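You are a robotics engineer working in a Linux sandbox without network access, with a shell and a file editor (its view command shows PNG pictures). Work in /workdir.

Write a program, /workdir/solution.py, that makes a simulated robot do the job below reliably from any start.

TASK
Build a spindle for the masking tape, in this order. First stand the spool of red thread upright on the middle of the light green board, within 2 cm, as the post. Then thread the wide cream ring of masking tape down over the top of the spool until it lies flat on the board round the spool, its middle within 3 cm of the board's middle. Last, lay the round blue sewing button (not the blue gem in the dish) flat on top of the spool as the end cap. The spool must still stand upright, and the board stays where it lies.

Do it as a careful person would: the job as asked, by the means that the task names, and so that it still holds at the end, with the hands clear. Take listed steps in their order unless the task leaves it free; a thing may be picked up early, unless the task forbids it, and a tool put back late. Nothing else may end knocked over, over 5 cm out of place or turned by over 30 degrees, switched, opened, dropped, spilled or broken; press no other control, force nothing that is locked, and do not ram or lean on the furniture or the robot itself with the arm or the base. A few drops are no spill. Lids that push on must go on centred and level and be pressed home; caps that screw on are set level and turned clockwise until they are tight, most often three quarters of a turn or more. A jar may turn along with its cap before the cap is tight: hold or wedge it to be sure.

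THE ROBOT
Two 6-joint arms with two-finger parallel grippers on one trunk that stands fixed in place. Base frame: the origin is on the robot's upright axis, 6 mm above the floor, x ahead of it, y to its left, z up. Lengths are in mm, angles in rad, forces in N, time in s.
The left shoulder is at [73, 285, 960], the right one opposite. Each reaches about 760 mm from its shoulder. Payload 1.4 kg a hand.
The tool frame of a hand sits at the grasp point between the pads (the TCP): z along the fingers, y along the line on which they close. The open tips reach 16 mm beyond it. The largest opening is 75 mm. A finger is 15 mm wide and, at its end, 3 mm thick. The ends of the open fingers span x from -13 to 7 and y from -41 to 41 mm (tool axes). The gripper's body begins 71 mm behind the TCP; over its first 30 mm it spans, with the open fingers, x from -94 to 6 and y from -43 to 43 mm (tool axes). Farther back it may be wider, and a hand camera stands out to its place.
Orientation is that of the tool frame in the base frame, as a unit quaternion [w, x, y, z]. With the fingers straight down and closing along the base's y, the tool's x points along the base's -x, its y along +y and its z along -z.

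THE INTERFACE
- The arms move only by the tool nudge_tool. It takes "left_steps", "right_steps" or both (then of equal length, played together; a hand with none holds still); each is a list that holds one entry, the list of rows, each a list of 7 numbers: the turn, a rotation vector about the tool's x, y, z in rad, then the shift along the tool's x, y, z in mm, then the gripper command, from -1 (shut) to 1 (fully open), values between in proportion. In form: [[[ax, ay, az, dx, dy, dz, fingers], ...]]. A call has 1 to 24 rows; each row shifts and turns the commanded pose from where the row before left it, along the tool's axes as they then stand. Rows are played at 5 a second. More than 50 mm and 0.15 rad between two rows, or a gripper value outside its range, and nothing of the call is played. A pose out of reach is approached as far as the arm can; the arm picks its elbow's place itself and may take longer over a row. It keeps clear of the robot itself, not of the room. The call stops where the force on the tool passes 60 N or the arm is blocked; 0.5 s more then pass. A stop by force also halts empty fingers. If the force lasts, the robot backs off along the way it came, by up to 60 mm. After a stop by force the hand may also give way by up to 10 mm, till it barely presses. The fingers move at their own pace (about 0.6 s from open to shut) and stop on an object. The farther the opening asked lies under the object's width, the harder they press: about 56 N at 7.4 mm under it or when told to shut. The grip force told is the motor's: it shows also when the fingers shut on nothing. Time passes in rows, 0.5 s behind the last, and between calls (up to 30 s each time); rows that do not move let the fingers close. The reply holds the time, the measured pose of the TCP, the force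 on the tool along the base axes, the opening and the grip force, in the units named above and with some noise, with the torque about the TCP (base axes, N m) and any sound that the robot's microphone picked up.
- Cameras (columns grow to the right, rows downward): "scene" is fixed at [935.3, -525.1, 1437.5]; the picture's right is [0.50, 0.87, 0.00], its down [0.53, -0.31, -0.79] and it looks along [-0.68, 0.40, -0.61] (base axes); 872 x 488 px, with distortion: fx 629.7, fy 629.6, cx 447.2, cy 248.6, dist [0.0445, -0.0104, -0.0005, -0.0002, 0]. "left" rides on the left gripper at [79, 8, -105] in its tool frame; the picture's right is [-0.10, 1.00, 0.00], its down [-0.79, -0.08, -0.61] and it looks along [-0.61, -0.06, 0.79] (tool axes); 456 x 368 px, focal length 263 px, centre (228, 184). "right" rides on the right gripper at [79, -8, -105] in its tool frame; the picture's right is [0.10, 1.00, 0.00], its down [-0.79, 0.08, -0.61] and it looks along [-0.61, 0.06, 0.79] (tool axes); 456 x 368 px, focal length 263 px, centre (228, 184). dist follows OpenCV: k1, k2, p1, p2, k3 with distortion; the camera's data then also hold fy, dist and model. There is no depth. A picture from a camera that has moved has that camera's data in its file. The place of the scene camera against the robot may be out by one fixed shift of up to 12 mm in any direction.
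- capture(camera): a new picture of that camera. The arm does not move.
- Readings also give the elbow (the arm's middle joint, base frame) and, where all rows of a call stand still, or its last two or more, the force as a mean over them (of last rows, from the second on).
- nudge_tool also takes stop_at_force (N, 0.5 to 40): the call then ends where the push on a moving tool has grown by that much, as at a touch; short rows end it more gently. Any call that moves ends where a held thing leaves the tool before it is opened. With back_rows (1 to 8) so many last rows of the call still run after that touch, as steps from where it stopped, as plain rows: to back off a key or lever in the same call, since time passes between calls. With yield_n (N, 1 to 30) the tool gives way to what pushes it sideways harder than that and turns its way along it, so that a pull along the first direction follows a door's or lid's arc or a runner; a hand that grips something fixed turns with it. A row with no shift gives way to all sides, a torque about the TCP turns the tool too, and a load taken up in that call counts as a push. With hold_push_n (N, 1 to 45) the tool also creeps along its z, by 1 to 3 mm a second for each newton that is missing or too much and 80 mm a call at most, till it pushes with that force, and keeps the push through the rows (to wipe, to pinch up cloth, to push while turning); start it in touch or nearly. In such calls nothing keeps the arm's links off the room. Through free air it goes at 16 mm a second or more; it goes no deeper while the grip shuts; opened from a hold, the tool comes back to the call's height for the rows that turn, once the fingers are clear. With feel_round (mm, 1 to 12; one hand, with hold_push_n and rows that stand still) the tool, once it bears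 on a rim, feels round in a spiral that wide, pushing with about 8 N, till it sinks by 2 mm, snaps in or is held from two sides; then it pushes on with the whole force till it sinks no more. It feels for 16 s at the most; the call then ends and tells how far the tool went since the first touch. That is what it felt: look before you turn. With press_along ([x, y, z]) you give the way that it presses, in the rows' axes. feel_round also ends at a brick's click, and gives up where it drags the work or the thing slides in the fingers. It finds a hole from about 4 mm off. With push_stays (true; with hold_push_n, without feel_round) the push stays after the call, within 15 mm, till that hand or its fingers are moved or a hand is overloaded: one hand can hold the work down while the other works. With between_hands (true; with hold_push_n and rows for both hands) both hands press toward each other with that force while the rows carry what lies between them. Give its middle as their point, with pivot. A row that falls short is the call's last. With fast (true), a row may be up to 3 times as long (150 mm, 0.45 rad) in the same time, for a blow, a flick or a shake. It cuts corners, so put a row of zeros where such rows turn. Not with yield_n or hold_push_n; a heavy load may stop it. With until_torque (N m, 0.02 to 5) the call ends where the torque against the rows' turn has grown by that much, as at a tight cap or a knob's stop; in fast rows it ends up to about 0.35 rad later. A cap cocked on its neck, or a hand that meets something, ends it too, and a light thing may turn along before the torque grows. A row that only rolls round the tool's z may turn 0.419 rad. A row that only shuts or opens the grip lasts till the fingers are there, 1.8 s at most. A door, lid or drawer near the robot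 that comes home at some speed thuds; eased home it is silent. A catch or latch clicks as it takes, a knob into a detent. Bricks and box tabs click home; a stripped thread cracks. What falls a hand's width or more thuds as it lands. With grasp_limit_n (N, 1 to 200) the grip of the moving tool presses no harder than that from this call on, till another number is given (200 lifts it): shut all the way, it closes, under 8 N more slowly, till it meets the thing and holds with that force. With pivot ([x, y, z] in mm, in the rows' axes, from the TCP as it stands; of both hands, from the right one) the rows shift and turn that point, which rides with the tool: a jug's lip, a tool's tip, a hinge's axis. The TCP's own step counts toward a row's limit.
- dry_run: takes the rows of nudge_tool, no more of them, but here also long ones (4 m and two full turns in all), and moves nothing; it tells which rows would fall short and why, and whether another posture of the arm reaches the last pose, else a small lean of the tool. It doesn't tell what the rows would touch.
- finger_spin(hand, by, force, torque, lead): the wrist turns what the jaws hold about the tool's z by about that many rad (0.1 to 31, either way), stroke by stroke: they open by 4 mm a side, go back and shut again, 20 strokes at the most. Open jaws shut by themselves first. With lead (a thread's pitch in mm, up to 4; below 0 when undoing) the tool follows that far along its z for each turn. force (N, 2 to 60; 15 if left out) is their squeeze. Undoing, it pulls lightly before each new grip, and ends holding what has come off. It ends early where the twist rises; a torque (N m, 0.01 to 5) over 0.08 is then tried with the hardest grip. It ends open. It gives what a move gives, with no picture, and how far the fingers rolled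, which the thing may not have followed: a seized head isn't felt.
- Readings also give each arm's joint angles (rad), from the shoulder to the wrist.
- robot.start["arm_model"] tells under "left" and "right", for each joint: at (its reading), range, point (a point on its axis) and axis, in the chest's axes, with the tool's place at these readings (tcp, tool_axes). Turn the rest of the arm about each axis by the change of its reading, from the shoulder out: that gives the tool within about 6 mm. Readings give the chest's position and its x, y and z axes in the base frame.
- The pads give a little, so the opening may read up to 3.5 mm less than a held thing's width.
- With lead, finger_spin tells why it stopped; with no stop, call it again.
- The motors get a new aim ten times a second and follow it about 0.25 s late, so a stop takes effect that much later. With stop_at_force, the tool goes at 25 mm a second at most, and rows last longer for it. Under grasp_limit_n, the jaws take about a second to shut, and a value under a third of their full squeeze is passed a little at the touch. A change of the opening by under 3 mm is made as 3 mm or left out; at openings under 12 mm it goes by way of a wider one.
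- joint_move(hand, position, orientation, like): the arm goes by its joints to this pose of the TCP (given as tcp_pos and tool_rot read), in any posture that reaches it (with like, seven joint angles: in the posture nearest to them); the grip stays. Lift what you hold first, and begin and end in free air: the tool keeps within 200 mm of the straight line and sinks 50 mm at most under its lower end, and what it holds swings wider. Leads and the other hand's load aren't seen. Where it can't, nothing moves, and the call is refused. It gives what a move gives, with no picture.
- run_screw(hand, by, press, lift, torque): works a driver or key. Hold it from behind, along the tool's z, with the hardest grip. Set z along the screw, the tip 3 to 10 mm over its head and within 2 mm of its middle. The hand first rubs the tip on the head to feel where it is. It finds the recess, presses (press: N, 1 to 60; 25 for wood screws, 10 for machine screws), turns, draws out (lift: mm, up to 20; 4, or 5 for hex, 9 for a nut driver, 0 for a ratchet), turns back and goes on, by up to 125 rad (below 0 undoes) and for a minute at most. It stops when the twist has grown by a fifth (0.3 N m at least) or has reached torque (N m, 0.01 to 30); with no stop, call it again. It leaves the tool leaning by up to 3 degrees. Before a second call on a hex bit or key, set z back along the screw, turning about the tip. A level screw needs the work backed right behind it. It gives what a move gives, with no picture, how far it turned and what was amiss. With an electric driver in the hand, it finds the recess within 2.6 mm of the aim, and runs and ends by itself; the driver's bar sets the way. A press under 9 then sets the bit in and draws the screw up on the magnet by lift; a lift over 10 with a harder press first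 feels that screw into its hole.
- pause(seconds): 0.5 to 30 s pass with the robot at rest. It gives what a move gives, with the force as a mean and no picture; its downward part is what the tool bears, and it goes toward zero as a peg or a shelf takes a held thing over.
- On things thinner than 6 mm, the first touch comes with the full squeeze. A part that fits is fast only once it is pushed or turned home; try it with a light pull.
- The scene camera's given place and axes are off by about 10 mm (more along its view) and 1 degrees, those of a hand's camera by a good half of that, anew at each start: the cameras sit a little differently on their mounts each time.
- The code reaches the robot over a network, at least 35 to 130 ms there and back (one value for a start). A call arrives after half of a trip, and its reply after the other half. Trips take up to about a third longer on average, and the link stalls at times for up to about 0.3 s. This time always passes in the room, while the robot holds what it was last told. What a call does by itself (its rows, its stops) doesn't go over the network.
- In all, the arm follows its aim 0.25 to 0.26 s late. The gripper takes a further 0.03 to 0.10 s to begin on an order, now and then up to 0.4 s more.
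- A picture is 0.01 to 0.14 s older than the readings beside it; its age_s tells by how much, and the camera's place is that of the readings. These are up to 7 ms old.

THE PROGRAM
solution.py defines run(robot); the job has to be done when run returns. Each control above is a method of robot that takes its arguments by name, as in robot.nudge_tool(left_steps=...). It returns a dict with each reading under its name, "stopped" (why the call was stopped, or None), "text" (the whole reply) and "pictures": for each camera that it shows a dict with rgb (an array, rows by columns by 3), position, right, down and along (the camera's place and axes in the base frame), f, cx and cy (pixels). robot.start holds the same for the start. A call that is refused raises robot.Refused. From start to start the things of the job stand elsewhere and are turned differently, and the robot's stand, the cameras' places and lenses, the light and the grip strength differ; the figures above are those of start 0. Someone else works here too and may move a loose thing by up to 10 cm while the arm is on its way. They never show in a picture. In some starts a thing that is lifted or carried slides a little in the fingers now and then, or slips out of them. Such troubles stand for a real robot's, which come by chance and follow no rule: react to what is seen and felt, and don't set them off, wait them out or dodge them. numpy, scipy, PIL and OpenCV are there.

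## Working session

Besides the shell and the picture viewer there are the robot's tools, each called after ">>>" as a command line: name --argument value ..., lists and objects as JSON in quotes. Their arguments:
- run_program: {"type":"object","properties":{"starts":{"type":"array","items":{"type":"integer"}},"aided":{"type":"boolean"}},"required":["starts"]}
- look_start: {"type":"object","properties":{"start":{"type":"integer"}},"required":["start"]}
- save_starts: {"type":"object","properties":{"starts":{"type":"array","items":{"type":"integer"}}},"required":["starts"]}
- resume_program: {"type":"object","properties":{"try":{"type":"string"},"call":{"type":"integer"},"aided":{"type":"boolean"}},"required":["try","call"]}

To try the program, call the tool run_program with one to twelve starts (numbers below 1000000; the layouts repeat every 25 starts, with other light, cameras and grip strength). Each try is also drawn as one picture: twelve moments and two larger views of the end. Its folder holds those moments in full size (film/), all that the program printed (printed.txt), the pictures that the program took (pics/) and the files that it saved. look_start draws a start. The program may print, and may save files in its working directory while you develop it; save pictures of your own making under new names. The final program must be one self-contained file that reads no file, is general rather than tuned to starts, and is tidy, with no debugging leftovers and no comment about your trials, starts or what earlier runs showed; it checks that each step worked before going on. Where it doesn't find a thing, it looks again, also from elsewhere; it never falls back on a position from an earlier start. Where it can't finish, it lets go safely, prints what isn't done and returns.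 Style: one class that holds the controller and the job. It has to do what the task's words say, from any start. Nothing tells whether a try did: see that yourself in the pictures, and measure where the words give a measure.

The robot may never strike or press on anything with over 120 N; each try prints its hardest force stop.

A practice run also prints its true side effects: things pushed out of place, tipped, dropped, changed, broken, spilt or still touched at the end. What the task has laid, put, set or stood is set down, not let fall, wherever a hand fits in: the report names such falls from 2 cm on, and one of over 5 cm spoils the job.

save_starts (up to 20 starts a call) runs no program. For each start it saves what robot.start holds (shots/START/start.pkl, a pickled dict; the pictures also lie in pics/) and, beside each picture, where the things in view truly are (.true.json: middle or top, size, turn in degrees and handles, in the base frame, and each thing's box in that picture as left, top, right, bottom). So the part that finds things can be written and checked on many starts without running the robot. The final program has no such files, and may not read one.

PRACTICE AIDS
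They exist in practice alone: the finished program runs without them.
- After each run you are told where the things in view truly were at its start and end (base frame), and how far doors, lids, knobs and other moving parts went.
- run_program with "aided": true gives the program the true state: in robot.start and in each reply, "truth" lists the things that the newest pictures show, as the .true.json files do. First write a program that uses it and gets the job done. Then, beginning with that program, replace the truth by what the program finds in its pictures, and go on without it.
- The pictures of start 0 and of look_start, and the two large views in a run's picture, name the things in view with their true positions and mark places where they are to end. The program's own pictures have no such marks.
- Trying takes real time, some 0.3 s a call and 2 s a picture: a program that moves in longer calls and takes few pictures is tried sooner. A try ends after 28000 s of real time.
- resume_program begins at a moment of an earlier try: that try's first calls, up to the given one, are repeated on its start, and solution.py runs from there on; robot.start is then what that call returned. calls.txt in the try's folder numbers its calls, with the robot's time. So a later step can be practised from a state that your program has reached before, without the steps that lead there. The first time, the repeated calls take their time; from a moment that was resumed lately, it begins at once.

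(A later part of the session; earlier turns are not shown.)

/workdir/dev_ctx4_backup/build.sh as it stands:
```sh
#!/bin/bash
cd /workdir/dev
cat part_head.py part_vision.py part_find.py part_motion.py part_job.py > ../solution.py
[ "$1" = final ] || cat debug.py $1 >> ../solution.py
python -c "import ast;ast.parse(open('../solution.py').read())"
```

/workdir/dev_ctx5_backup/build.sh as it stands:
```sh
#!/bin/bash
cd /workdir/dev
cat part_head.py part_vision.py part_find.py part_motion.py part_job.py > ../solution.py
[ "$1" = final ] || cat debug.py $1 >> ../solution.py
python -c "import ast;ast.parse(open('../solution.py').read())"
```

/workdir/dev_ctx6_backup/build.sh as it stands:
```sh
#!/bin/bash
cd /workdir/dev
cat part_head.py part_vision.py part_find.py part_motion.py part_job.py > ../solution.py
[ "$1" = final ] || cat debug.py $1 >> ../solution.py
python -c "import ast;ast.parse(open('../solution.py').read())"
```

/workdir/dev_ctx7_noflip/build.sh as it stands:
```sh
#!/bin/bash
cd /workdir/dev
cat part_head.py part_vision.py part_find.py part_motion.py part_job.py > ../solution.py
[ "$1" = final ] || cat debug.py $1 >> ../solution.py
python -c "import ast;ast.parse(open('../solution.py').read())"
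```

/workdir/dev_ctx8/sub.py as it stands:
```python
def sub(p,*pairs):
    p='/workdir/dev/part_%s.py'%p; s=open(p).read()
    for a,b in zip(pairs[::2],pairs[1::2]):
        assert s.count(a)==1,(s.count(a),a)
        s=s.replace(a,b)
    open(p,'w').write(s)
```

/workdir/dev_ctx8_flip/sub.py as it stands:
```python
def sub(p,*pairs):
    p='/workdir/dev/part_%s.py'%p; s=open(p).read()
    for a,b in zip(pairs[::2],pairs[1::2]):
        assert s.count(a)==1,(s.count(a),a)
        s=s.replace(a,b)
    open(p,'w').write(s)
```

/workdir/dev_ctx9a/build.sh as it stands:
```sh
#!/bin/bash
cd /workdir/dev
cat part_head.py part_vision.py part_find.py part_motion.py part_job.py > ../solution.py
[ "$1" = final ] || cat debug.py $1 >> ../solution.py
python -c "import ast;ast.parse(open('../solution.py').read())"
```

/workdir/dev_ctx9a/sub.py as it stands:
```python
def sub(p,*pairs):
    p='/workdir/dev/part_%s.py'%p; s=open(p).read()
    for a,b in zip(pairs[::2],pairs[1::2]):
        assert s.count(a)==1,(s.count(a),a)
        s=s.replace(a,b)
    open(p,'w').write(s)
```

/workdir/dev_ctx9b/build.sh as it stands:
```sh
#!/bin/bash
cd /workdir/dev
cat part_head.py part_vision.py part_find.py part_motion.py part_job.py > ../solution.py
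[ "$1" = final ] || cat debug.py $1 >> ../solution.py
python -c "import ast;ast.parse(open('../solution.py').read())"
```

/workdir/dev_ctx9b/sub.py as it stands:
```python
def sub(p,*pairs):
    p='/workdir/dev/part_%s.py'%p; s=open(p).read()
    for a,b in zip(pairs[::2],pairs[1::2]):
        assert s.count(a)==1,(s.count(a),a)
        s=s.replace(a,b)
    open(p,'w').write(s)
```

```bash
cd /workdir && grep -a -B12 -A14 XX runs/047_start7024/trace.txt | sed 's/ tape\[.*button/ button/' | cut -c1-170; grep -a -E "^\s*#[0-9]+ t[0-9]+|lower|settle.*calls ([5-9]|1[0-9])" runs/047_start7018/trace.txt | cut -c1-150 | grep -a -v -E "survey|free_hands|work_on"
```

```text
      #101 look -> view101 spool[441.1 49.6 798.0] t0 button[410.1 266.6 831.8] t0
      #101 fit button -> <[410.0 267.5 830.2] tilt 1.0 s1.00/0.75> 
    #101 check_held(left) -> view101 tool [0.8 -0.1 16.7] world <[410.0 267.5 830.2] tilt 1.0> w 20.6
  #101 t133 lay_button(left)
    #102 travel(left, [441.3 49.9 874.1], R(p4.0), clearance=16, pace=18) -> None calls 1 err [-2.338 -1.497 -0.104]
      #103 look -> view103 spool[441.1 49.6 798.0] t0 button[441.1 49.6 855.8] t1
      #103 fit button -> <[439.4 48.0 857.0] tilt 0.6 s0.96/0.69> 
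    #103 check_held(left) -> view103 tool [0.4 0.0 17.0] world <[439.4 48.0 857.0] tilt 0.6> w 20.6
      #103 fit board -> <[439.7 48.5 794.7] tilt 0.2 s1.00/0.38> 
    #103 true_up(view103) -> True 
    #103 sight(view103, spool, [441.5 49.6 798.5], within=20) -> <[441.2 50.0 798.6] tilt 0.0 s0.83/0.83> 
      !! 104 stopped in row 4 (left hand): the held thing left the tool; the commanded pose is now the measured one ["left joints allow a turn about the tool's z of: [2.0
      XX #104 move InterruptedError('the button slipped out of the fingers')
#104 t140 take_stock()
  #104 t140 free_hands()
    #106 move(left, [439.6 51.3 904.5], R(p3.9), pace=15) -> None calls 1 err [0.0 1.2 -3.0]
  #106 t142 inspect(left, (spool, tape, button))
    #107 travel(left, [418.1 56.1 922.9], R(p7.7), pace=40) -> None calls 1 err [-0.056 -0.780 -0.641]
    #108 look -> view108 spool[441.1 49.6 798.0] t0 button[441.1 49.6 841.8] t0
      #108 fit board -> <[440.9 50.7 793.9] tilt 0.2 s0.99/0.55> 
    #108 true_up(view108) -> True 
    #108 sight(view108, spool, [441.1 50.6 798.5]) -> <[441.5 49.7 798.6] tilt 0.0 s0.80/0.80> 
    #108 sight(view108, tape, [441.5 49.7 798.6]) -> <[439.6 56.2 799.7] tilt 0.0 s0.98/0.97> 
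    #108 sight(view108, button, [441.5 49.7 841.6]) -> <[442.5 49.0 841.6] tilt 0.0 s0.86/0.85> 
  #108 t144 survey()
    #109 look -> view109 spool[441.1 49.6 798.0] t0 button[441.1 49.6 841.8] t0
    #109 fit board -> <[441.3 51.1 795.7] tilt 0.7 s0.98/0.71> 
#0 t0 take_stock()
  #1 t0 calibrate(left)
  #14 t17 inspect(left, ())
  #14 t17 pick(left, spool, 0.59, 0)
  #25 t33 stand_spool(left)
    #35 lower(left, 839.27) -> None calls 4 at [557.5 107.5 841.2] F [0.5, -0.9, 0.6] lag [-0.001 -0.000 -0.001 0.003 -0.000 -0.001]
  #37 t50 inspect(left, (spool))
  #40 t52 calibrate(right)
  #53 t72 inspect(right, (spool))
  #55 t74 pick(right, tape, 0.84, -1.00)
  #66 t91 thread_tape(right)
    #81 settle(right, [522.4 139.6 905.5], R(p50.5), 5) -> None calls 5 err [-0.6 0.1 -3.0]
    #91 settle(right, [521.9 139.4 847.6], R(p50.4), 3) -> None calls 6 err [-1.1 -1.1 -3.1]
    #102 lower(right, 837.60) -> None calls 11 at [526.4 141.8 834.4] F [3.7, 3.6, -1.7] lag [0.001 -0.006 -0.003 -0.001 -0.001 -0.003]
  #104 t136 inspect(right, (spool, tape))
  #108 t145 pick(left, button, 0.38, 0)
    #122 lower(left, 825.05, strain=0.40) -> None calls 7 at [510.4 403.8 827.3] F [-2.1, -1.4, 5.4] lag [-0.001 0.020 0.010 -0.027 -0.001 -0.002]
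    #133 lower(left, 827.19, strain=0.40) -> None calls 5 at [504.8 401.4 827.7] F [-1.3, -0.6, 0.9] lag [0.001 0.009 0.002 -0.011 -0.002 0.003]
  #137 t179 lay_button(left)
      #151 settle(left, [558.6 106.3 876.2], R(p22.0), 1.80) -> None calls 6 err [0.501 -0.529 -1.122]
  #154 t199 inspect(left, (spool, tape, button))
```

```bash
cd /workdir && awk '$1>=74 && $1<=103' runs/047_start7018/moves.txt | cut -c1-120; for r in 030 031 034 038 047; do cat runs/${r}_*/trace.txt | grep -a -oE "(move|lower)\(.*calls [0-9]+" | grep -a -E "tolerance|lower" | sed 's/(.*calls//' | awk -v r=$r '{s[$1]+=$2;n[$1]++} END{for(k in s) printf "%s %s %.2f (%d)  ", r,k,s[k]/n[k],n[k]; print ""}'; done
```

```text
75 t105.6 right 11 g-1.00 [527.3, 138.1, 855.5] w 19.1 ff 32.6 F [-6.0, -5.2, -0.2]
77 t106.7 right 2 g-1.00 [526.6, 135.7, 846.8] w 19.1 ff 33.1 F [4.8, 4.2, -2.1]
78 t107.7 right 2 g-1.00 [525.8, 134.1, 846.8] w 19.1 ff 32.7 F [6.5, 5.6, -1.4]
79 t108.7 right 2 g-1.00 [526.3, 135.4, 850.7] w 19.1 ff 33.0 F [5.3, 3.7, -1.3]
80 t109.7 right 2 g-1.00 [526.3, 135.6, 852.1] w 19.1 ff 32.8 F [3.8, 2.6, -2.1]
81 t110.7 right 2 g-1.00 [527.0, 136.0, 858.1] w 19.1 ff 33.0 F [3.5, 3.0, -2.3]
82 t113.0 right 9 g-1.00 [525.4, 135.0, 800.7] w 19.1 ff 32.9 F [-0.5, -0.7, 1.2]
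83 t114.0 right 2 g-1.00 [526.9, 136.3, 798.5] w 19.1 ff 33.2 F [-8.0, -8.8, 0.7]
84 t115.0 right 2 g-1.00 [528.9, 137.1, 800.5] w 19.1 ff 32.5 F [1.1, 0.3, -0.3]
86 t116.1 right 2 g-1.00 [526.8, 135.1, 797.2] w 19.1 ff 32.8 F [3.4, 3.4, -0.4]
87 t117.1 right 2 g-1.00 [525.7, 134.4, 795.8] w 19.1 ff 33.2 F [-2.8, -2.8, -2.0]
88 t118.0 right 2 g-1.00 [527.0, 136.4, 798.8] w 19.1 ff 32.8 F [2.0, 1.5, -2.4]
89 t119.0 right 2 g-1.00 [526.9, 136.4, 798.8] w 19.1 ff 33.1 F [1.6, 0.5, -2.0]
90 t120.0 right 2 g-1.00 [526.4, 135.9, 798.3] w 19.1 ff 32.9 F [1.5, 1.8, -2.4]
91 t121.0 right 2 g-1.00 [526.2, 135.8, 800.1] w 19.1 ff 32.8 F [6.5, 6.2, -5.1]
92 t122.2 right 3 g-1.00 [528.9, 138.1, 801.9] w 19.1 ff 33.5 F [1.8, 0.8, -0.4]
93 t123.2 right 2 g-1.00 [528.4, 137.4, 799.2] w 19.1 ff 33.1 F [-2.6, -2.3, 0.2]
94 t124.1 right 2 g-1.00 [528.7, 136.3, 798.0] w 19.1 ff 32.5 F [1.3, 0.9, 0.0]
95 t125.1 right 2 g-1.00 [527.0, 135.9, 794.7] w 19.1 ff 33.0 F [1.3, 0.6, 0.8]
96 t126.1 right 2 g-1.00 [526.9, 136.1, 793.4] w 19.1 ff 33.1 F [1.1, 0.0, 0.5]
97 t127.1 right 2 g-1.00 [526.6, 136.0, 791.7] w 19.1 ff 32.9 F [-1.9, -1.7, 0.8]
98 t128.1 right 2 g-1.00 [527.1, 136.6, 789.7] w 19.1 ff 33.0 F [-1.3, -2.3, 1.4]
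99 t129.1 right 2 g-1.00 [527.8, 137.1, 788.1] w 19.1 ff 32.8 F [0.5, 0.1, 1.6]
100 t130.0 right 2 g-1.00 [529.1, 138.3, 788.1] w 19.1 ff 33.3 F [0.8, 0.8, 1.5]
101 t131.0 right 2 g-1.00 [531.2, 139.6, 788.7] w 19.1 ff 32.8 F [3.0, 3.0, 1.3]
102 t132.4 right 4 g-1.00 [532.9, 140.4, 789.6] w 19.1 ff 32.9 F [3.7, 3.6, -1.7]
103 t133.6 right 2 g-0.20 [533.2, 140.0, 789.2] w 30.1 ff 0.1 F [0.3, -0.2, -0.8]
030 lower 4.63 (46)  030 move 1.74 (152)  
031 lower 4.50 (52)  031 move 1.67 (174)  
034 lower 4.35 (60)  034 move 1.77 (193)  
038 lower 4.23 (44)  038 move 1.74 (155)  
047 lower 5.24 (42)  047 move 1.90 (154)  
```

```bash
cd /workdir && dev/build.sh final && awk 'length>120{print FILENAME": "FNR}' solution.py; wc -l solution.py; python -m pyflakes solution.py 2>&1 | head; grep -n -iE "debug|truth|open\(|pickle|trial|start [0-9]|layout" solution.py; grep -c "^class " solution.py; sed -n '/def slide_closer/,/def check_held/p;/def work_on/,/def free_hands/p;/def sight(/,/def scene_views/p' solution.py; python - <<'EOF'
import re
s=open('/workdir/solution.py').read()
for n in set(re.findall(r'\b[A-Z][A-Z_]{2,}\b',s))|set(re.findall(r'def (\w+)',s)):
    if len(re.findall(r'\b'+n+r'\b',s))<2: print('once:',n)
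EOF
```

```text
1231 solution.py
python3.13: No module named pyflakes
1
    def sight(self, view, kind, near=None, within=40.0, touched=False):
        """Looks for a thing, anywhere or near a place, and notes where it is; touched if its level has been felt."""
        def spread(place):
            level = LEVEL_SPREAD + bool(view.arm) * LEVEL_SLOPE * apart(place, self.things["board"].position)
            return np.array([30, 30, 0.5 if touched else level, 0, 0, 0])

        if near is None:
            places = [self.floor(place) for place in self.guesses(view, kind, self.table)]
        else:
            places = [near] + [place if apart(place, near) < 15 else self.floor(place)
                               for place in self.guesses(view, kind, near[2]) if apart(place, near) < within]
        if kind == "button" and "tape" in self.things:
            places = [self.perch(view, place) for place in places]
        refuted = [] if view.arm else self.refuted[kind]
        fits = [self.fit(view, kind, place, LEVEL, spread(place), span) for place in places
                if self.nearby(place) and all(apart(place, wrong) > 25 for wrong in refuted)
                for span in ((8, 28) if place is near else (8,))]
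        score, share = (0.6, 0.4) if near is None else (0.52, 0.4 if within > 20 else 0.25)
        fits = [seen for seen in fits if seen and seen.score > score and seen.share > share]
        if not fits:
            return None
        self.things[kind] = max(fits, key=lambda seen: seen.share)
        return self.things[kind]

    def scene_views(self):
    def slide_closer(self, kind):
        """Draws a thing that is too far off to be gripped towards the robot, with the shut fingertips behind it."""
        place = self.things[kind].position
        arm = min(self.arms, key=lambda each: apart(place, each.points[0]))
        rot = max((self.attitude(arm, place, SLIDING_PITCH) @ turn([0, 0, way * SLIDING_ROLL]) for way in (-1, 1)),
                  key=lambda axes: apart(place + axes @ CAMERA, self.goal("spool")))
        inward = -rot[:, 2] * [1, 1, 0] / np.sin(SLIDING_PITCH)
        touch = HEIGHT[kind] * UP - (RADIUS[kind] + 4) * inward - rot @ TIP
        if kind != "button" or not self.reaches(arm, place + touch + 15 * inward, rot):
            raise RuntimeError(f"the {kind} is out of reach")
        self.make_room_for(arm)
        self.rise(arm, 90)
        self.grip(arm, SQUEEZE[kind])
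        self.travel(arm, place + touch + 10 * UP - 100 * rot[:, 2], rot)
        for back in (40, 0, 0):
            place = self.sight_again(arm, kind, first=back > 0)
            self.move(arm, place + touch + 10 * UP - back * rot[:, 2], rot, tolerance=3)
        self.lower(arm, place[2] + touch[2], strain=1.0)
        self.move(arm, self.tool(arm)[0] + 55 * inward - 3 * UP, rot, pace=4)
        self.things[kind].position = place + 50 * inward
        self.move(arm, self.tool(arm)[0] + 40 * UP, rot)

    def check_held(self, arm):
    def work_on(self, kind):
        """Moves a thing, or notes what has to be put aside first. One that seems out of reach is looked for anew."""
        strays = [other for other in self.neighbours(kind, self.goal("spool"), RADIUS["tape"] + 20)
                  if other not in STEPS[:STEPS.index(kind)]]
        place = self.things[kind].position
        close, near = ([other for other in self.neighbours(kind, place, RADIUS[kind] + gap)
                        if other not in self.in_the_way] for gap in (18, 50))
        plan, spare = self.route(kind)
        if strays and not self.in_the_way:
            self.in_the_way = strays[:1]
        elif near and not plan or close and kind == "button" and not self.over_ring(place):
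            self.in_the_way = (self.in_the_way or [kind]) + near[:1]
        elif plan:
            self.transfer(kind, *plan, spare)
        elif self.refute(kind, place):
            self.slide_closer(kind)
        else:
            del self.things[kind]
            for arm in self.arms:
                self.calibrate(arm)

    def free_hands(self):
once: INTER_LINEAR
once: BORDER_REPLICATE
once: __init__
```

```bash
cd /workdir && python - <<'EOF'
exec(open('dev/sub.py').read())
sub('job','''        """Draws a thing that is too far off to be gripped towards the robot, with the shut fingertips behind it."""
''','''        """Draws a thing that is too far off to be gripped towards the robot, with the shut fingertips behind it.

        Only the button is low and small enough for that.
        """
''')
EOF
dev/build.sh final && cp solution.py dev/final_candidate1.py && ls runs | grep -c "start80[0-2][0-9]$"
```

```text
0
```

>>> run_program --starts '[8000,8002,8004,8006,8008,8010,8012,8014,8016,8019,8020,8022]'

```text
start 8000: the program ran to its end; ended at 173 s after 137 calls; force stops 0; side effects: none; picture: runs/048_start8000/film.png
truly, at the start (base frame, mm): thread spool middle [489.0, -284.0, 795.0], turned -103.0 degrees; small green backdrop board middle [415.0, -32.0, 776.0], turned 91.0 degrees; masking tape middle [388.0, -383.0, 786.0], turned -162.0 degrees; button middle [399.0, 258.0, 776.0], turned -50.0 degrees; spoon middle [635.0, -27.0, 783.0], turned -86.0 degrees
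truly, at the end (base frame, mm): thread spool middle [417.0, -31.0, 799.0], turned -67.0 degrees; small green backdrop board middle [415.0, -32.0, 776.0], turned 91.0 degrees; masking tape middle [416.0, -25.0, 790.0], turned -96.0 degrees; button middle [417.0, -31.0, 823.0], turned -85.0 degrees
truly, parts that move: kitchen scale tare button slides from 0 (shut) to 2 (open) mm: -0 at the start, -0 to -0 on the way, -0 at the end
Trying again: the tape is not where it was
The spindle is built.

start 8002: the program ran to its end; ended at 190 s after 139 calls; force stops 0; side effects: none; picture: runs/048_start8002/film.png
truly, at the start (base frame, mm): thread spool middle [616.0, -294.0, 798.0], turned -37.0 degrees; small green backdrop board middle [474.0, -9.0, 779.0], turned 82.0 degrees; masking tape middle [445.0, -300.0, 789.0], turned 155.0 degrees; button middle [445.0, 248.0, 778.0], turned 151.0 degrees; spoon middle [618.0, -87.0, 785.0], turned -87.0 degrees
truly, at the end (base frame, mm): thread spool middle [476.0, -8.0, 802.0], turned -4.0 degrees; small green backdrop board middle [474.0, -9.0, 779.0], turned 82.0 degrees; masking tape middle [475.0, -2.0, 793.0], turned -170.0 degrees; button middle [477.0, -9.0, 825.0], turned 122.0 degrees; spoon middle [618.0, -87.0, 785.0], turned -87.0 degrees
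truly, parts that move: kitchen scale tare button slides from 0 (shut) to 2 (open) mm: -0 at the start, -0 to -0 on the way, -0 at the end; rubber roll turns from 0 (shut) to 360 (open) degrees: 0 at the start, 0 to 0 on the way, 0 at the end
The spindle is built.

start 8004: the program ran to its end; ended at 169 s after 128 calls; force stops 0; side effects: none; picture: runs/048_start8004/film.png
truly, at the start (base frame, mm): thread spool middle [705.0, -80.0, 792.0], turned 138.0 degrees; small green backdrop board middle [450.0, 51.0, 773.0], turned 125.0 degrees; masking tape middle [529.0, -316.0, 783.0], turned 89.0 degrees; button middle [384.0, 384.0, 773.0], turned 158.0 degrees; spoon middle [658.0, 71.0, 780.0], turned -76.0 degrees; soaking bowl middle [705.0, 246.0, 800.0], turned -84.0 degrees
truly, at the end (base frame, mm): thread spool middle [445.0, 41.0, 796.0], turned 162.0 degrees; small green backdrop board middle [450.0, 51.0, 773.0], turned 125.0 degrees; masking tape middle [444.0, 53.0, 787.0], turned 136.0 degrees; button middle [442.0, 41.0, 820.0], turned 107.0 degrees; soaking bowl middle [705.0, 246.0, 800.0], turned -84.0 degrees
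truly, parts that move: rubber roll turns from 0 (shut) to 360 (open) degrees: 0 at the start, 0 to 0 on the way, 0 at the end; kitchen scale tare button slides from 0 (shut) to 2 (open) mm: -0 at the start, -0 to -0 on the way, -0 at the end
The spindle is built.

start 8006: the program ran to its end; ended at 229 s after 156 calls; force stops 0; side effects: none; picture: runs/048_start8006/film.png
truly, at the start (base frame, mm): thread spool middle [722.0, -231.0, 804.0], turned 46.0 degrees; small green backdrop board middle [597.0, 115.0, 785.0], turned -105.0 degrees; masking tape middle [601.0, -281.0, 795.0], turned -166.0 degrees; button middle [618.0, 353.0, 785.0], turned -150.0 degrees
truly, at the end (base frame, mm): thread spool middle [591.0, 110.0, 808.0], turned 97.0 degrees; small green backdrop board middle [597.0, 115.0, 785.0], turned -105.0 degrees; masking tape middle [588.0, 115.0, 799.0], turned -125.0 degrees; button middle [594.0, 108.0, 832.0], turned -175.0 degrees
truly, parts that move: rubber roll turns from 0 (shut) to 360 (open) degrees: 0 at the start, 0 to 0 on the way, 0 at the end; kitchen scale tare button slides from 0 (shut) to 2 (open) mm: -0 at the start, -0 to -0 on the way, -0 at the end
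Trying again: the tape slipped out of the fingers
The spindle is built.

start 8008: the program ran to its end; ended at 156 s after 115 calls; force stops 0; side effects: none; picture: runs/048_start8008/film.png
truly, at the start (base frame, mm): thread spool middle [618.0, -230.0, 795.0], turned -49.0 degrees; small green backdrop board middle [514.0, -8.0, 776.0], turned 94.0 degrees; masking tape middle [542.0, -402.0, 786.0], turned 58.0 degrees; button middle [403.0, 117.0, 776.0], turned -114.0 degrees; orange tape liner middle [717.0, -414.0, 784.0], its own corners [[665.0, -388.0, 784.0], [665.0, -440.0, 784.0], [769.0, -439.0, 784.0], [769.0, -388.0, 784.0]], 100% lying open
truly, at the end (base frame, mm): thread spool middle [518.0, -3.0, 799.0], turned -25.0 degrees; small green backdrop board middle [514.0, -8.0, 776.0], turned 94.0 degrees; masking tape middle [519.0, -2.0, 790.0], turned 106.0 degrees; button middle [518.0, 2.0, 823.0], turned -98.0 degrees
truly, parts that move: kitchen scale tare button slides from 0 (shut) to 2 (open) mm: -0 at the start, -0 to -0 on the way, -0 at the end; rubber roll turns from 0 (shut) to 360 (open) degrees: 0 at the start, 0 to 0 on the way, 0 at the end
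The spindle is built.

start 8010: the program ran to its end; ended at 193 s after 159 calls; force stops 0; side effects: none; picture: runs/048_start8010/film.png
truly, at the start (base frame, mm): thread spool middle [520.0, -152.0, 793.0], turned -61.0 degrees; small green backdrop board middle [460.0, 37.0, 773.0], turned -92.0 degrees; masking tape middle [481.0, -266.0, 784.0], turned 103.0 degrees; button middle [466.0, 239.0, 773.0], turned 18.0 degrees; spoon middle [625.0, 31.0, 780.0], turned -84.0 degrees
truly, at the end (base frame, mm): thread spool middle [465.0, 42.0, 797.0], turned -39.0 degrees; small green backdrop board middle [460.0, 37.0, 773.0], turned -92.0 degrees; masking tape middle [464.0, 50.0, 788.0], turned 151.0 degrees; button middle [466.0, 41.0, 820.0], turned -7.0 degrees; soaking bowl middle [696.0, 198.0, 801.0], turned -92.0 degrees
truly, parts that move: kitchen scale tare button slides from 0 (shut) to 2 (open) mm: -0 at the start, -0 to -0 on the way, -0 at the end
Trying again: the tape is not where it was
The spindle is built.

start 8012: the program ran to its end; ended at 231 s after 174 calls; force stops 0; side effects: none; picture: runs/048_start8012/film.png
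truly, at the start (base frame, mm): thread spool middle [640.0, -211.0, 811.0], turned 103.0 degrees; small green backdrop board middle [460.0, -8.0, 792.0], turned -102.0 degrees; masking tape middle [519.0, -430.0, 802.0], turned -89.0 degrees; button middle [490.0, 278.0, 792.0], turned 118.0 degrees
truly, at the end (base frame, mm): thread spool middle [466.0, -3.0, 815.0], turned 130.0 degrees; small green backdrop board middle [460.0, -8.0, 792.0], turned -102.0 degrees; masking tape middle [465.0, 4.0, 806.0], turned -39.0 degrees; button middle [466.0, -3.0, 839.0], turned 91.0 degrees
truly, parts that move: rubber roll turns from 0 (shut) to 360 (open) degrees: 0 at the start, 0 to 0 on the way, 0 at the end; kitchen scale tare button slides from 0 (shut) to 2 (open) mm: -0 at the start, -0 to -0 on the way, -0 at the end
Trying again: the tape is not where it was
Trying again: the button slipped out of the fingers
The spindle is built.

start 8014: the program ran to its end; ended at 177 s after 132 calls; force stops 0; side effects: none; picture: runs/048_start8014/film.png
truly, at the start (base frame, mm): thread spool middle [717.0, -208.0, 809.0], turned 16.0 degrees; small green backdrop board middle [551.0, 56.0, 790.0], turned 101.0 degrees; masking tape middle [551.0, -229.0, 800.0], turned -108.0 degrees; button middle [496.0, 271.0, 790.0], turned 17.0 degrees
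truly, at the end (base frame, mm): thread spool middle [557.0, 60.0, 813.0], turned 42.0 degrees; small green backdrop board middle [551.0, 56.0, 790.0], turned 101.0 degrees; masking tape middle [560.0, 68.0, 804.0], turned -79.0 degrees; button middle [559.0, 58.0, 837.0], turned -4.0 degrees
truly, parts that move: kitchen scale tare button slides from 0 (shut) to 2 (open) mm: -0 at the start, -0 to -0 on the way, -0 at the end; rubber roll turns from 0 (shut) to 360 (open) degrees: 0 at the start, 0 to 0 on the way, 0 at the end
The spindle is built.

start 8016: the program ran to its end; ended at 219 s after 156 calls; force stops 0; side effects: none; picture: runs/048_start8016/film.png
truly, at the start (base frame, mm): thread spool middle [614.0, -154.0, 796.0], turned 120.0 degrees; small green backdrop board middle [435.0, -30.0, 777.0], turned 92.0 degrees; masking tape middle [409.0, -341.0, 787.0], turned 64.0 degrees; button middle [463.0, 281.0, 777.0], turned -119.0 degrees; spoon middle [617.0, -8.0, 784.0], turned -83.0 degrees; water bead pouch middle [705.0, -226.0, 781.0]; orange tape liner middle [691.0, -340.0, 785.0], its own corners [[637.0, -318.0, 785.0], [640.0, -369.0, 785.0], [745.0, -363.0, 785.0], [742.0, -312.0, 785.0]], 100% lying open; clear phone case middle [705.0, -339.0, 780.0], turned -87.0 degrees; phone middle [705.0, -339.0, 780.0], turned -87.0 degrees
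truly, at the end (base frame, mm): thread spool middle [439.0, -27.0, 800.0], turned 142.0 degrees; small green backdrop board middle [435.0, -30.0, 777.0], turned 92.0 degrees; masking tape middle [436.0, -23.0, 791.0], turned 111.0 degrees; button middle [439.0, -28.0, 824.0], turned -158.0 degrees; orange tape liner middle [691.0, -340.0, 785.0], its own corners [[637.0, -318.0, 785.0], [640.0, -369.0, 785.0], [745.0, -363.0, 785.0], [742.0, -312.0, 785.0]], 100% lying open; clear phone case middle [705.0, -339.0, 780.0], turned -87.0 degrees; phone middle [705.0, -339.0, 780.0], turned -87.0 degrees; soaking bowl middle [685.0, 161.0, 804.0], turned -91.0 degrees; water bead pouch middle [705.0, -226.0, 781.0]; spoon middle [617.0, -8.0, 784.0], turned -83.0 degrees
truly, parts that move: rubber roll turns from 0 (shut) to 360 (open) degrees: 0 at the start, 0 to 0 on the way, 0 at the end; kitchen scale tare button slides from 0 (shut) to 2 (open) mm: -0 at the start, -0 to -0 on the way, -0 at the end
Trying again: the tape slipped out of the fingers
Trying again: the tape is not where it was
The spindle is built.

start 8019: the program ran to its end; ended at 192 s after 142 calls; force stops 0; side effects: none; picture: runs/048_start8019/film.png
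truly, at the start (base frame, mm): thread spool middle [782.0, -225.0, 806.0], turned 136.0 degrees; small green backdrop board middle [592.0, -40.0, 787.0], turned -88.0 degrees; masking tape middle [571.0, -366.0, 797.0], turned 156.0 degrees; button middle [639.0, 195.0, 787.0], turned 96.0 degrees
truly, at the end (base frame, mm): thread spool middle [594.0, -39.0, 810.0], turned 157.0 degrees; small green backdrop board middle [592.0, -40.0, 787.0], turned -88.0 degrees; masking tape middle [599.0, -30.0, 801.0], turned -165.0 degrees; button middle [595.0, -40.0, 834.0], turned 75.0 degrees
truly, parts that move: rubber roll turns from 0 (shut) to 360 (open) degrees: 0 at the start, 0 to 0 on the way, 0 at the end; kitchen scale tare button slides from 0 (shut) to 2 (open) mm: -0 at the start, -0 to -0 on the way, -0 at the end
Trying again: the tape is not where it was
The spindle is built.

start 8020: the program ran to its end; ended at 164 s after 122 calls; force stops 0; side effects: none; picture: runs/048_start8020/film.png
truly, at the start (base frame, mm): thread spool middle [654.0, -255.0, 800.0], turned 82.0 degrees; small green backdrop board middle [467.0, 131.0, 781.0], turned -68.0 degrees; masking tape middle [519.0, -267.0, 791.0], turned 32.0 degrees; button middle [366.0, 312.0, 781.0], turned 139.0 degrees
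truly, at the end (base frame, mm): thread spool middle [470.0, 132.0, 804.0], turned 124.0 degrees; small green backdrop board middle [467.0, 131.0, 781.0], turned -68.0 degrees; masking tape middle [469.0, 137.0, 795.0], turned 77.0 degrees; button middle [470.0, 131.0, 828.0], turned 115.0 degrees
truly, parts that move: kitchen scale tare button slides from 0 (shut) to 2 (open) mm: -0 at the start, -0 to -0 on the way, -0 at the end; rubber roll turns from 0 (shut) to 360 (open) degrees: 0 at the start, 0 to 0 on the way, 0 at the end
The spindle is built.

start 8022: the program ran to its end; ended at 308 s after 197 calls; force stops 0; side effects: none; picture: runs/048_start8022/film.png
truly, at the start (base frame, mm): thread spool middle [752.0, -120.0, 807.0], turned -161.0 degrees; small green backdrop board middle [612.0, 109.0, 788.0], turned -179.0 degrees; masking tape middle [660.0, -372.0, 798.0], turned -21.0 degrees; button middle [714.0, 218.0, 787.0], turned 166.0 degrees
truly, at the end (base frame, mm): thread spool middle [605.0, 103.0, 811.0], turned -135.0 degrees; small green backdrop board middle [612.0, 109.0, 788.0], turned -179.0 degrees; masking tape middle [611.0, 112.0, 802.0], turned 27.0 degrees; button middle [604.0, 102.0, 834.0], turned 144.0 degrees
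truly, parts that move: kitchen scale tare button slides from 0 (shut) to 2 (open) mm: -0 at the start, -0 to -0 on the way, -0 at the end; rubber roll turns from 0 (shut) to 360 (open) degrees: 0 at the start, 0 to 0 on the way, 0 at the end
Trying again: the button is not where it was
The spindle is built.
```

>>> run_program --starts '[8001,8003,8005,8007,8009,8011,8013,8015,8017,8018,8021,8023]'

```text
start 8001: the program ran to its end; ended at 173 s after 128 calls; force stops 0; side effects: none; picture: runs/049_start8001/film.png
truly, at the start (base frame, mm): thread spool middle [601.0, -379.0, 798.0], turned -166.0 degrees; small green backdrop board middle [491.0, -23.0, 779.0], turned -93.0 degrees; masking tape middle [435.0, -271.0, 789.0], turned -38.0 degrees; button middle [531.0, 270.0, 778.0], turned -13.0 degrees
truly, at the end (base frame, mm): thread spool middle [495.0, -19.0, 802.0], turned -124.0 degrees; small green backdrop board middle [491.0, -23.0, 779.0], turned -93.0 degrees; masking tape middle [494.0, -14.0, 793.0], turned -7.0 degrees; button middle [497.0, -21.0, 825.0], turned -45.0 degrees
truly, parts that move: kitchen scale tare button slides from 0 (shut) to 2 (open) mm: -0 at the start, -0 to -0 on the way, -0 at the end; rubber roll turns from 0 (shut) to 360 (open) degrees: 0 at the start, 0 to 0 on the way, 0 at the end
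The spindle is built.

start 8003: the program ran to its end; ended at 186 s after 139 calls; force stops 0; side effects: none; picture: runs/049_start8003/film.png
truly, at the start (base frame, mm): thread spool middle [669.0, -220.0, 804.0], turned 30.0 degrees; small green backdrop board middle [582.0, 36.0, 784.0], turned -121.0 degrees; masking tape middle [551.0, -293.0, 795.0], turned 41.0 degrees; button middle [517.0, 297.0, 784.0], turned 70.0 degrees
truly, at the end (base frame, mm): thread spool middle [590.0, 40.0, 808.0], turned 56.0 degrees; small green backdrop board middle [582.0, 36.0, 784.0], turned -121.0 degrees; masking tape middle [590.0, 47.0, 799.0], turned 84.0 degrees; button middle [593.0, 39.0, 831.0], turned 43.0 degrees
truly, parts that move: rubber roll turns from 0 (shut) to 360 (open) degrees: 0 at the start, 0 to 0 on the way, 0 at the end; kitchen scale tare button slides from 0 (shut) to 2 (open) mm: -0 at the start, -0 to -0 on the way, -0 at the end
Trying again: the tape is not where it was
The spindle is built.

start 8005: the program ran to its end; ended at 200 s after 145 calls; force stops 0; side effects: none; picture: runs/049_start8005/film.png
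truly, at the start (base frame, mm): thread spool middle [606.0, -303.0, 801.0], turned 48.0 degrees; small green backdrop board middle [442.0, -9.0, 782.0], turned 105.0 degrees; masking tape middle [441.0, -426.0, 792.0], turned 150.0 degrees; button middle [337.0, 279.0, 782.0], turned -80.0 degrees; spoon middle [662.0, -19.0, 789.0], turned -80.0 degrees
truly, at the end (base frame, mm): thread spool middle [444.0, -10.0, 805.0], turned 83.0 degrees; small green backdrop board middle [442.0, -9.0, 782.0], turned 105.0 degrees; masking tape middle [444.0, -5.0, 796.0], turned -142.0 degrees; button middle [445.0, -13.0, 829.0], turned -115.0 degrees
truly, parts that move: rubber roll turns from 0 (shut) to 360 (open) degrees: 0 at the start, 0 to 0 on the way, 0 at the end; kitchen scale tare button slides from 0 (shut) to 2 (open) mm: -0 at the start, -0 to -0 on the way, -0 at the end
Trying again: the tape is not where it was
The spindle is built.

start 8007: the program ran to its end; ended at 172 s after 126 calls; force stops 0; side effects: none; picture: runs/049_start8007/film.png
truly, at the start (base frame, mm): thread spool middle [632.0, -377.0, 806.0], turned -156.0 degrees; small green backdrop board middle [557.0, -24.0, 787.0], turned -96.0 degrees; masking tape middle [503.0, -264.0, 797.0], turned -1.0 degrees; button middle [573.0, 251.0, 787.0], turned -108.0 degrees
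truly, at the end (base frame, mm): thread spool middle [561.0, -22.0, 810.0], turned -119.0 degrees; small green backdrop board middle [557.0, -24.0, 787.0], turned -96.0 degrees; masking tape middle [561.0, -17.0, 801.0], turned 28.0 degrees; button middle [565.0, -25.0, 834.0], turned -136.0 degrees
truly, parts that move: rubber roll turns from 0 (shut) to 360 (open) degrees: 0 at the start, 0 to 0 on the way, 0 at the end; kitchen scale tare button slides from 0 (shut) to 2 (open) mm: -0 at the start, -0 to -0 on the way, -0 at the end
The spindle is built.

start 8009: the program ran to its end; ended at 232 s after 165 calls; force stops 0; side effects: none; picture: runs/049_start8009/film.png
truly, at the start (base frame, mm): thread spool middle [653.0, -268.0, 803.0], turned 5.0 degrees; small green backdrop board middle [567.0, 23.0, 784.0], turned -107.0 degrees; masking tape middle [517.0, -294.0, 794.0], turned -69.0 degrees; button middle [674.0, 244.0, 783.0], turned 136.0 degrees
truly, at the end (base frame, mm): thread spool middle [570.0, 25.0, 807.0], turned 36.0 degrees; small green backdrop board middle [567.0, 23.0, 784.0], turned -107.0 degrees; masking tape middle [571.0, 32.0, 798.0], turned -35.0 degrees; button middle [572.0, 23.0, 830.0], turned 113.0 degrees
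truly, parts that move: rubber roll turns from 0 (shut) to 360 (open) degrees: 0 at the start, 0 to 0 on the way, 0 at the end; kitchen scale tare button slides from 0 (shut) to 2 (open) mm: -0 at the start, -0 to -0 on the way, -0 at the end
Trying again: the tape slipped out of the fingers
The spindle is built.

start 8011: the program ran to its end; ended at 169 s after 131 calls; force stops 0; side effects: none; picture: runs/049_start8011/film.png
truly, at the start (base frame, mm): thread spool middle [583.0, -101.0, 799.0], turned -8.0 degrees; small green backdrop board middle [468.0, 46.0, 780.0], turned -89.0 degrees; masking tape middle [537.0, -315.0, 790.0], turned 2.0 degrees; button middle [409.0, 305.0, 780.0], turned -12.0 degrees; spoon middle [633.0, 49.0, 787.0], turned -81.0 degrees; soaking bowl middle [695.0, 220.0, 807.0], turned -89.0 degrees
truly, at the end (base frame, mm): thread spool middle [470.0, 47.0, 803.0], turned 12.0 degrees; small green backdrop board middle [468.0, 46.0, 780.0], turned -89.0 degrees; masking tape middle [466.0, 53.0, 794.0], turned 53.0 degrees; button middle [469.0, 47.0, 827.0], turned -47.0 degrees; soaking bowl middle [695.0, 220.0, 807.0], turned -89.0 degrees
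truly, parts that move: kitchen scale tare button slides from 0 (shut) to 2 (open) mm: -0 at the start, -0 to -0 on the way, -0 at the end
The spindle is built.

start 8013: the program ran to its end; ended at 166 s after 124 calls; force stops 0; side effects: none; picture: runs/049_start8013/film.png
truly, at the start (base frame, mm): thread spool middle [571.0, -194.0, 800.0], turned -131.0 degrees; small green backdrop board middle [431.0, 89.0, 780.0], turned 105.0 degrees; masking tape middle [425.0, -274.0, 791.0], turned -123.0 degrees; button middle [353.0, 316.0, 780.0], turned 46.0 degrees; spoon middle [616.0, 52.0, 787.0], turned -80.0 degrees; soaking bowl middle [675.0, 224.0, 808.0], turned -88.0 degrees; water bead pouch middle [719.0, -226.0, 784.0]; orange tape liner middle [712.0, -341.0, 789.0], its own corners [[657.0, -322.0, 789.0], [663.0, -373.0, 789.0], [766.0, -361.0, 789.0], [761.0, -310.0, 789.0]], 100% lying open
truly, at the end (base frame, mm): thread spool middle [434.0, 93.0, 804.0], turned -96.0 degrees; small green backdrop board middle [431.0, 89.0, 780.0], turned 105.0 degrees; masking tape middle [430.0, 100.0, 795.0], turned -78.0 degrees; button middle [435.0, 93.0, 827.0], turned 5.0 degrees; soaking bowl middle [675.0, 224.0, 808.0], turned -88.0 degrees
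truly, parts that move: kitchen scale tare button slides from 0 (shut) to 2 (open) mm: -0 at the start, -0 to -0 on the way, -0 at the end; rubber roll turns from 0 (shut) to 360 (open) degrees: 0 at the start, 0 to 0 on the way, 0 at the end
Trying again: the button is not where it was
The spindle is built.

start 8015: the program ran to its end; ended at 182 s after 144 calls; force stops 0; side effects: none; picture: runs/049_start8015/film.png
truly, at the start (base frame, mm): thread spool middle [733.0, -43.0, 809.0], turned -144.0 degrees; small green backdrop board middle [546.0, 107.0, 790.0], turned -92.0 degrees; masking tape middle [592.0, -224.0, 800.0], turned -35.0 degrees; button middle [534.0, 332.0, 790.0], turned 42.0 degrees
truly, at the end (base frame, mm): thread spool middle [545.0, 109.0, 813.0], turned -128.0 degrees; small green backdrop board middle [546.0, 107.0, 790.0], turned -92.0 degrees; masking tape middle [545.0, 115.0, 804.0], turned 5.0 degrees; button middle [546.0, 108.0, 837.0], turned 16.0 degrees
truly, parts that move: kitchen scale tare button slides from 0 (shut) to 2 (open) mm: -0 at the start, -0 to -0 on the way, -0 at the end
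The spindle is built.

start 8017: the program ran to its end; ended at 191 s after 153 calls; force stops 0; side effects: none; picture: runs/049_start8017/film.png
truly, at the start (base frame, mm): thread spool middle [650.0, -264.0, 805.0], turned 148.0 degrees; small green backdrop board middle [575.0, -2.0, 786.0], turned 91.0 degrees; masking tape middle [534.0, -241.0, 796.0], turned -161.0 degrees; button middle [488.0, 208.0, 786.0], turned 6.0 degrees
truly, at the end (base frame, mm): thread spool middle [581.0, 3.0, 809.0], turned 175.0 degrees; small green backdrop board middle [575.0, -2.0, 786.0], turned 91.0 degrees; masking tape middle [584.0, 10.0, 800.0], turned -122.0 degrees; button middle [583.0, 1.0, 833.0], turned -12.0 degrees
truly, parts that move: rubber roll turns from 0 (shut) to 360 (open) degrees: 0 at the start, 0 to 0 on the way, 0 at the end
Trying again: the tape is not where it was
The spindle is built.

start 8018: the program ran to its end; ended at 178 s after 132 calls; force stops 0; side effects: none; picture: runs/049_start8018/film.png
truly, at the start (base frame, mm): thread spool middle [491.0, -137.0, 795.0], turned 88.0 degrees; small green backdrop board middle [557.0, 107.0, 775.0], turned -88.0 degrees; masking tape middle [511.0, -268.0, 786.0], turned -115.0 degrees; button middle [516.0, 399.0, 775.0], turned 71.0 degrees
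truly, at the end (base frame, mm): thread spool middle [565.0, 104.0, 799.0], turned 111.0 degrees; small green backdrop board middle [557.0, 107.0, 775.0], turned -88.0 degrees; masking tape middle [568.0, 110.0, 790.0], turned -75.0 degrees; button middle [566.0, 103.0, 822.0], turned 38.0 degrees
truly, parts that move: kitchen scale tare button slides from 0 (shut) to 2 (open) mm: -0 at the start, -0 to -0 on the way, -0 at the end
The spindle is built.

start 8021: the program ran to its end; ended at 243 s after 180 calls; force stops 0; side effects: none; picture: runs/049_start8021/film.png
truly, at the start (base frame, mm): thread spool middle [718.0, -213.0, 805.0], turned 62.0 degrees; small green backdrop board middle [555.0, -23.0, 785.0], turned -93.0 degrees; masking tape middle [588.0, -306.0, 796.0], turned -85.0 degrees; button middle [484.0, 263.0, 785.0], turned -158.0 degrees
truly, at the end (base frame, mm): thread spool middle [553.0, -25.0, 809.0], turned 83.0 degrees; small green backdrop board middle [555.0, -23.0, 785.0], turned -93.0 degrees; masking tape middle [554.0, -19.0, 800.0], turned -44.0 degrees; button middle [556.0, -27.0, 832.0], turned -178.0 degrees
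truly, parts that move: kitchen scale tare button slides from 0 (shut) to 2 (open) mm: -0 at the start, -0 to -0 on the way, -0 at the end; rubber roll turns from 0 (shut) to 360 (open) degrees: 0 at the start, 0 to 0 on the way, 0 at the end
Trying again: the tape slipped out of the fingers
Trying again: the button is not where it was
The spindle is built.

start 8023: the program ran to its end; ended at 188 s after 138 calls; force stops 0; side effects: none; picture: runs/049_start8023/film.png
truly, at the start (base frame, mm): thread spool middle [689.0, -147.0, 804.0], turned 11.0 degrees; small green backdrop board middle [569.0, 36.0, 785.0], turned -88.0 degrees; masking tape middle [641.0, -246.0, 795.0], turned 172.0 degrees; button middle [602.0, 220.0, 784.0], turned 64.0 degrees
truly, at the end (base frame, mm): thread spool middle [570.0, 38.0, 808.0], turned 30.0 degrees; small green backdrop board middle [569.0, 37.0, 785.0], turned -88.0 degrees; masking tape middle [573.0, 50.0, 799.0], turned -159.0 degrees; button middle [572.0, 37.0, 831.0], turned 46.0 degrees
truly, parts that move: kitchen scale tare button slides from 0 (shut) to 2 (open) mm: -0 at the start, -0 to -0 on the way, -0 at the end
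The spindle is built.
```

>>> run_program --starts '[8024]'

```text
start 8024: the program ran to its end; ended at 172 s after 137 calls; force stops 0; side effects: none; picture: runs/050_start8024/film.png
truly, at the start (base frame, mm): thread spool middle [584.0, -143.0, 791.0], turned -174.0 degrees; small green backdrop board middle [424.0, 53.0, 772.0], turned -87.0 degrees; masking tape middle [425.0, -339.0, 782.0], turned 122.0 degrees; button middle [392.0, 268.0, 772.0], turned 173.0 degrees; spoon middle [589.0, 63.0, 779.0], turned -79.0 degrees
truly, at the end (base frame, mm): thread spool middle [427.0, 54.0, 795.0], turned -147.0 degrees; small green backdrop board middle [424.0, 53.0, 772.0], turned -87.0 degrees; masking tape middle [424.0, 59.0, 786.0], turned 168.0 degrees; button middle [426.0, 55.0, 819.0], turned 145.0 degrees; soaking bowl middle [644.0, 236.0, 800.0], turned -87.0 degrees; kitchen scale tare button middle [681.0, 344.0, 789.0], slid to -0.0 (shut 0.0, open 2.0)
truly, parts that move: kitchen scale tare button slides from 0 (shut) to 2 (open) mm: -0 at the start, -0 to -0 on the way, -0 at the end; rubber roll turns from 0 (shut) to 360 (open) degrees: 0 at the start, 0 to 0 on the way, 0 at the end
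Trying again: the tape is not where it was
The spindle is built.
```

View /workdir/runs/048_start8022/film.png

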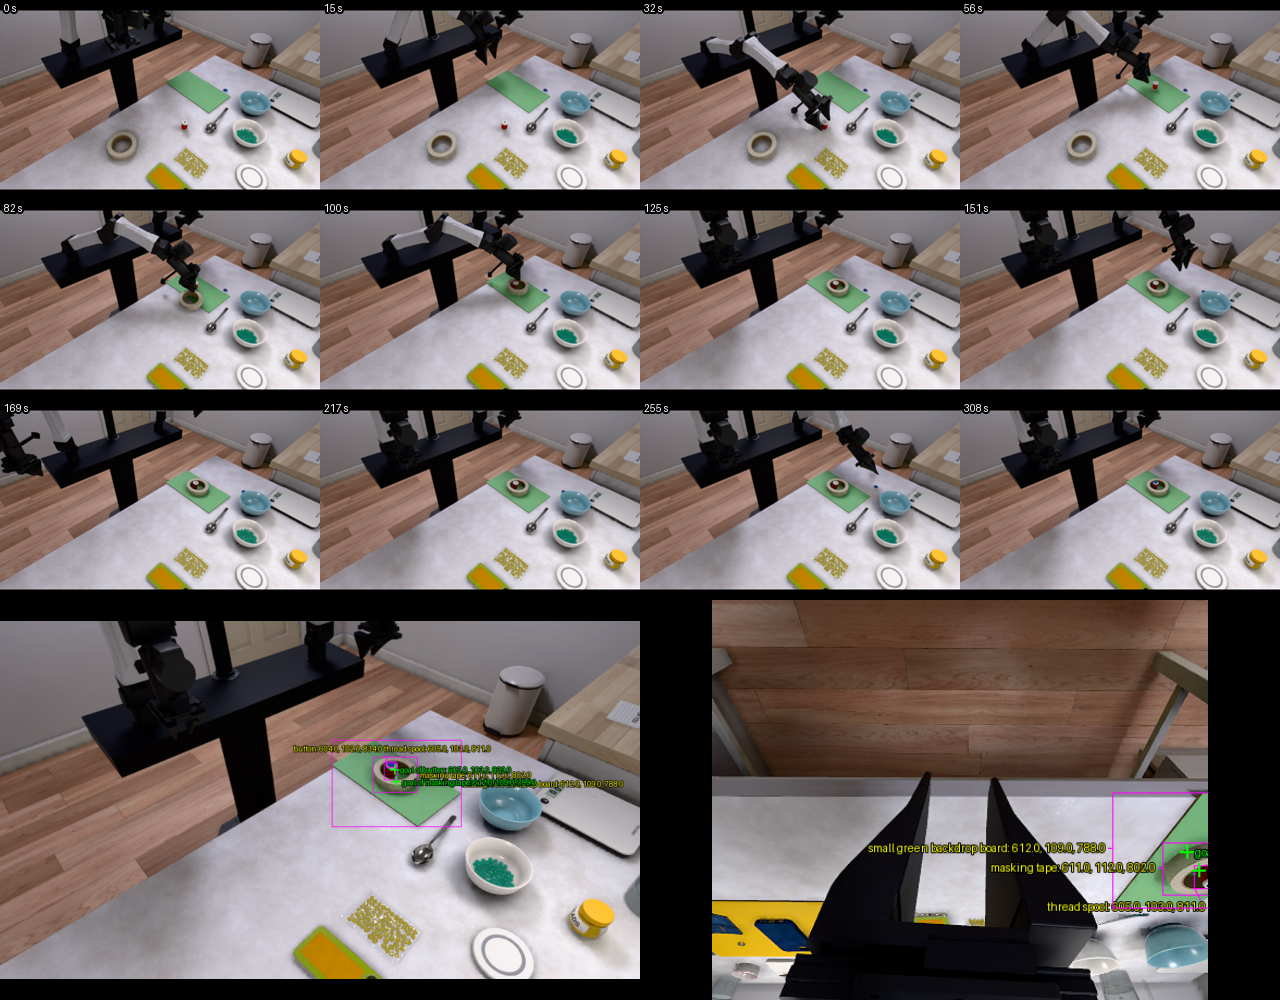

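```bash
cd /workdir && cmp solution.py dev/final_candidate1.py && echo same && python3 -c "import ast;t=ast.parse(open('solution.py').read());print([ (type(n).__name__,getattr(n,'name','')) for n in t.body if isinstance(n,(ast.ClassDef,ast.FunctionDef))])" && wc -l solution.py && grep -nE "open\(|pickle|truth|imwrite|\.save\(" solution.py
```

```text
same
[('FunctionDef', 'turn'), ('FunctionDef', 'turn_vector'), ('FunctionDef', 'turn_onto'), ('FunctionDef', 'circles'), ('FunctionDef', 'ramp'), ('FunctionDef', 'apart'), ('ClassDef', 'Spindle'), ('FunctionDef', 'run')]
1234 solution.py
```

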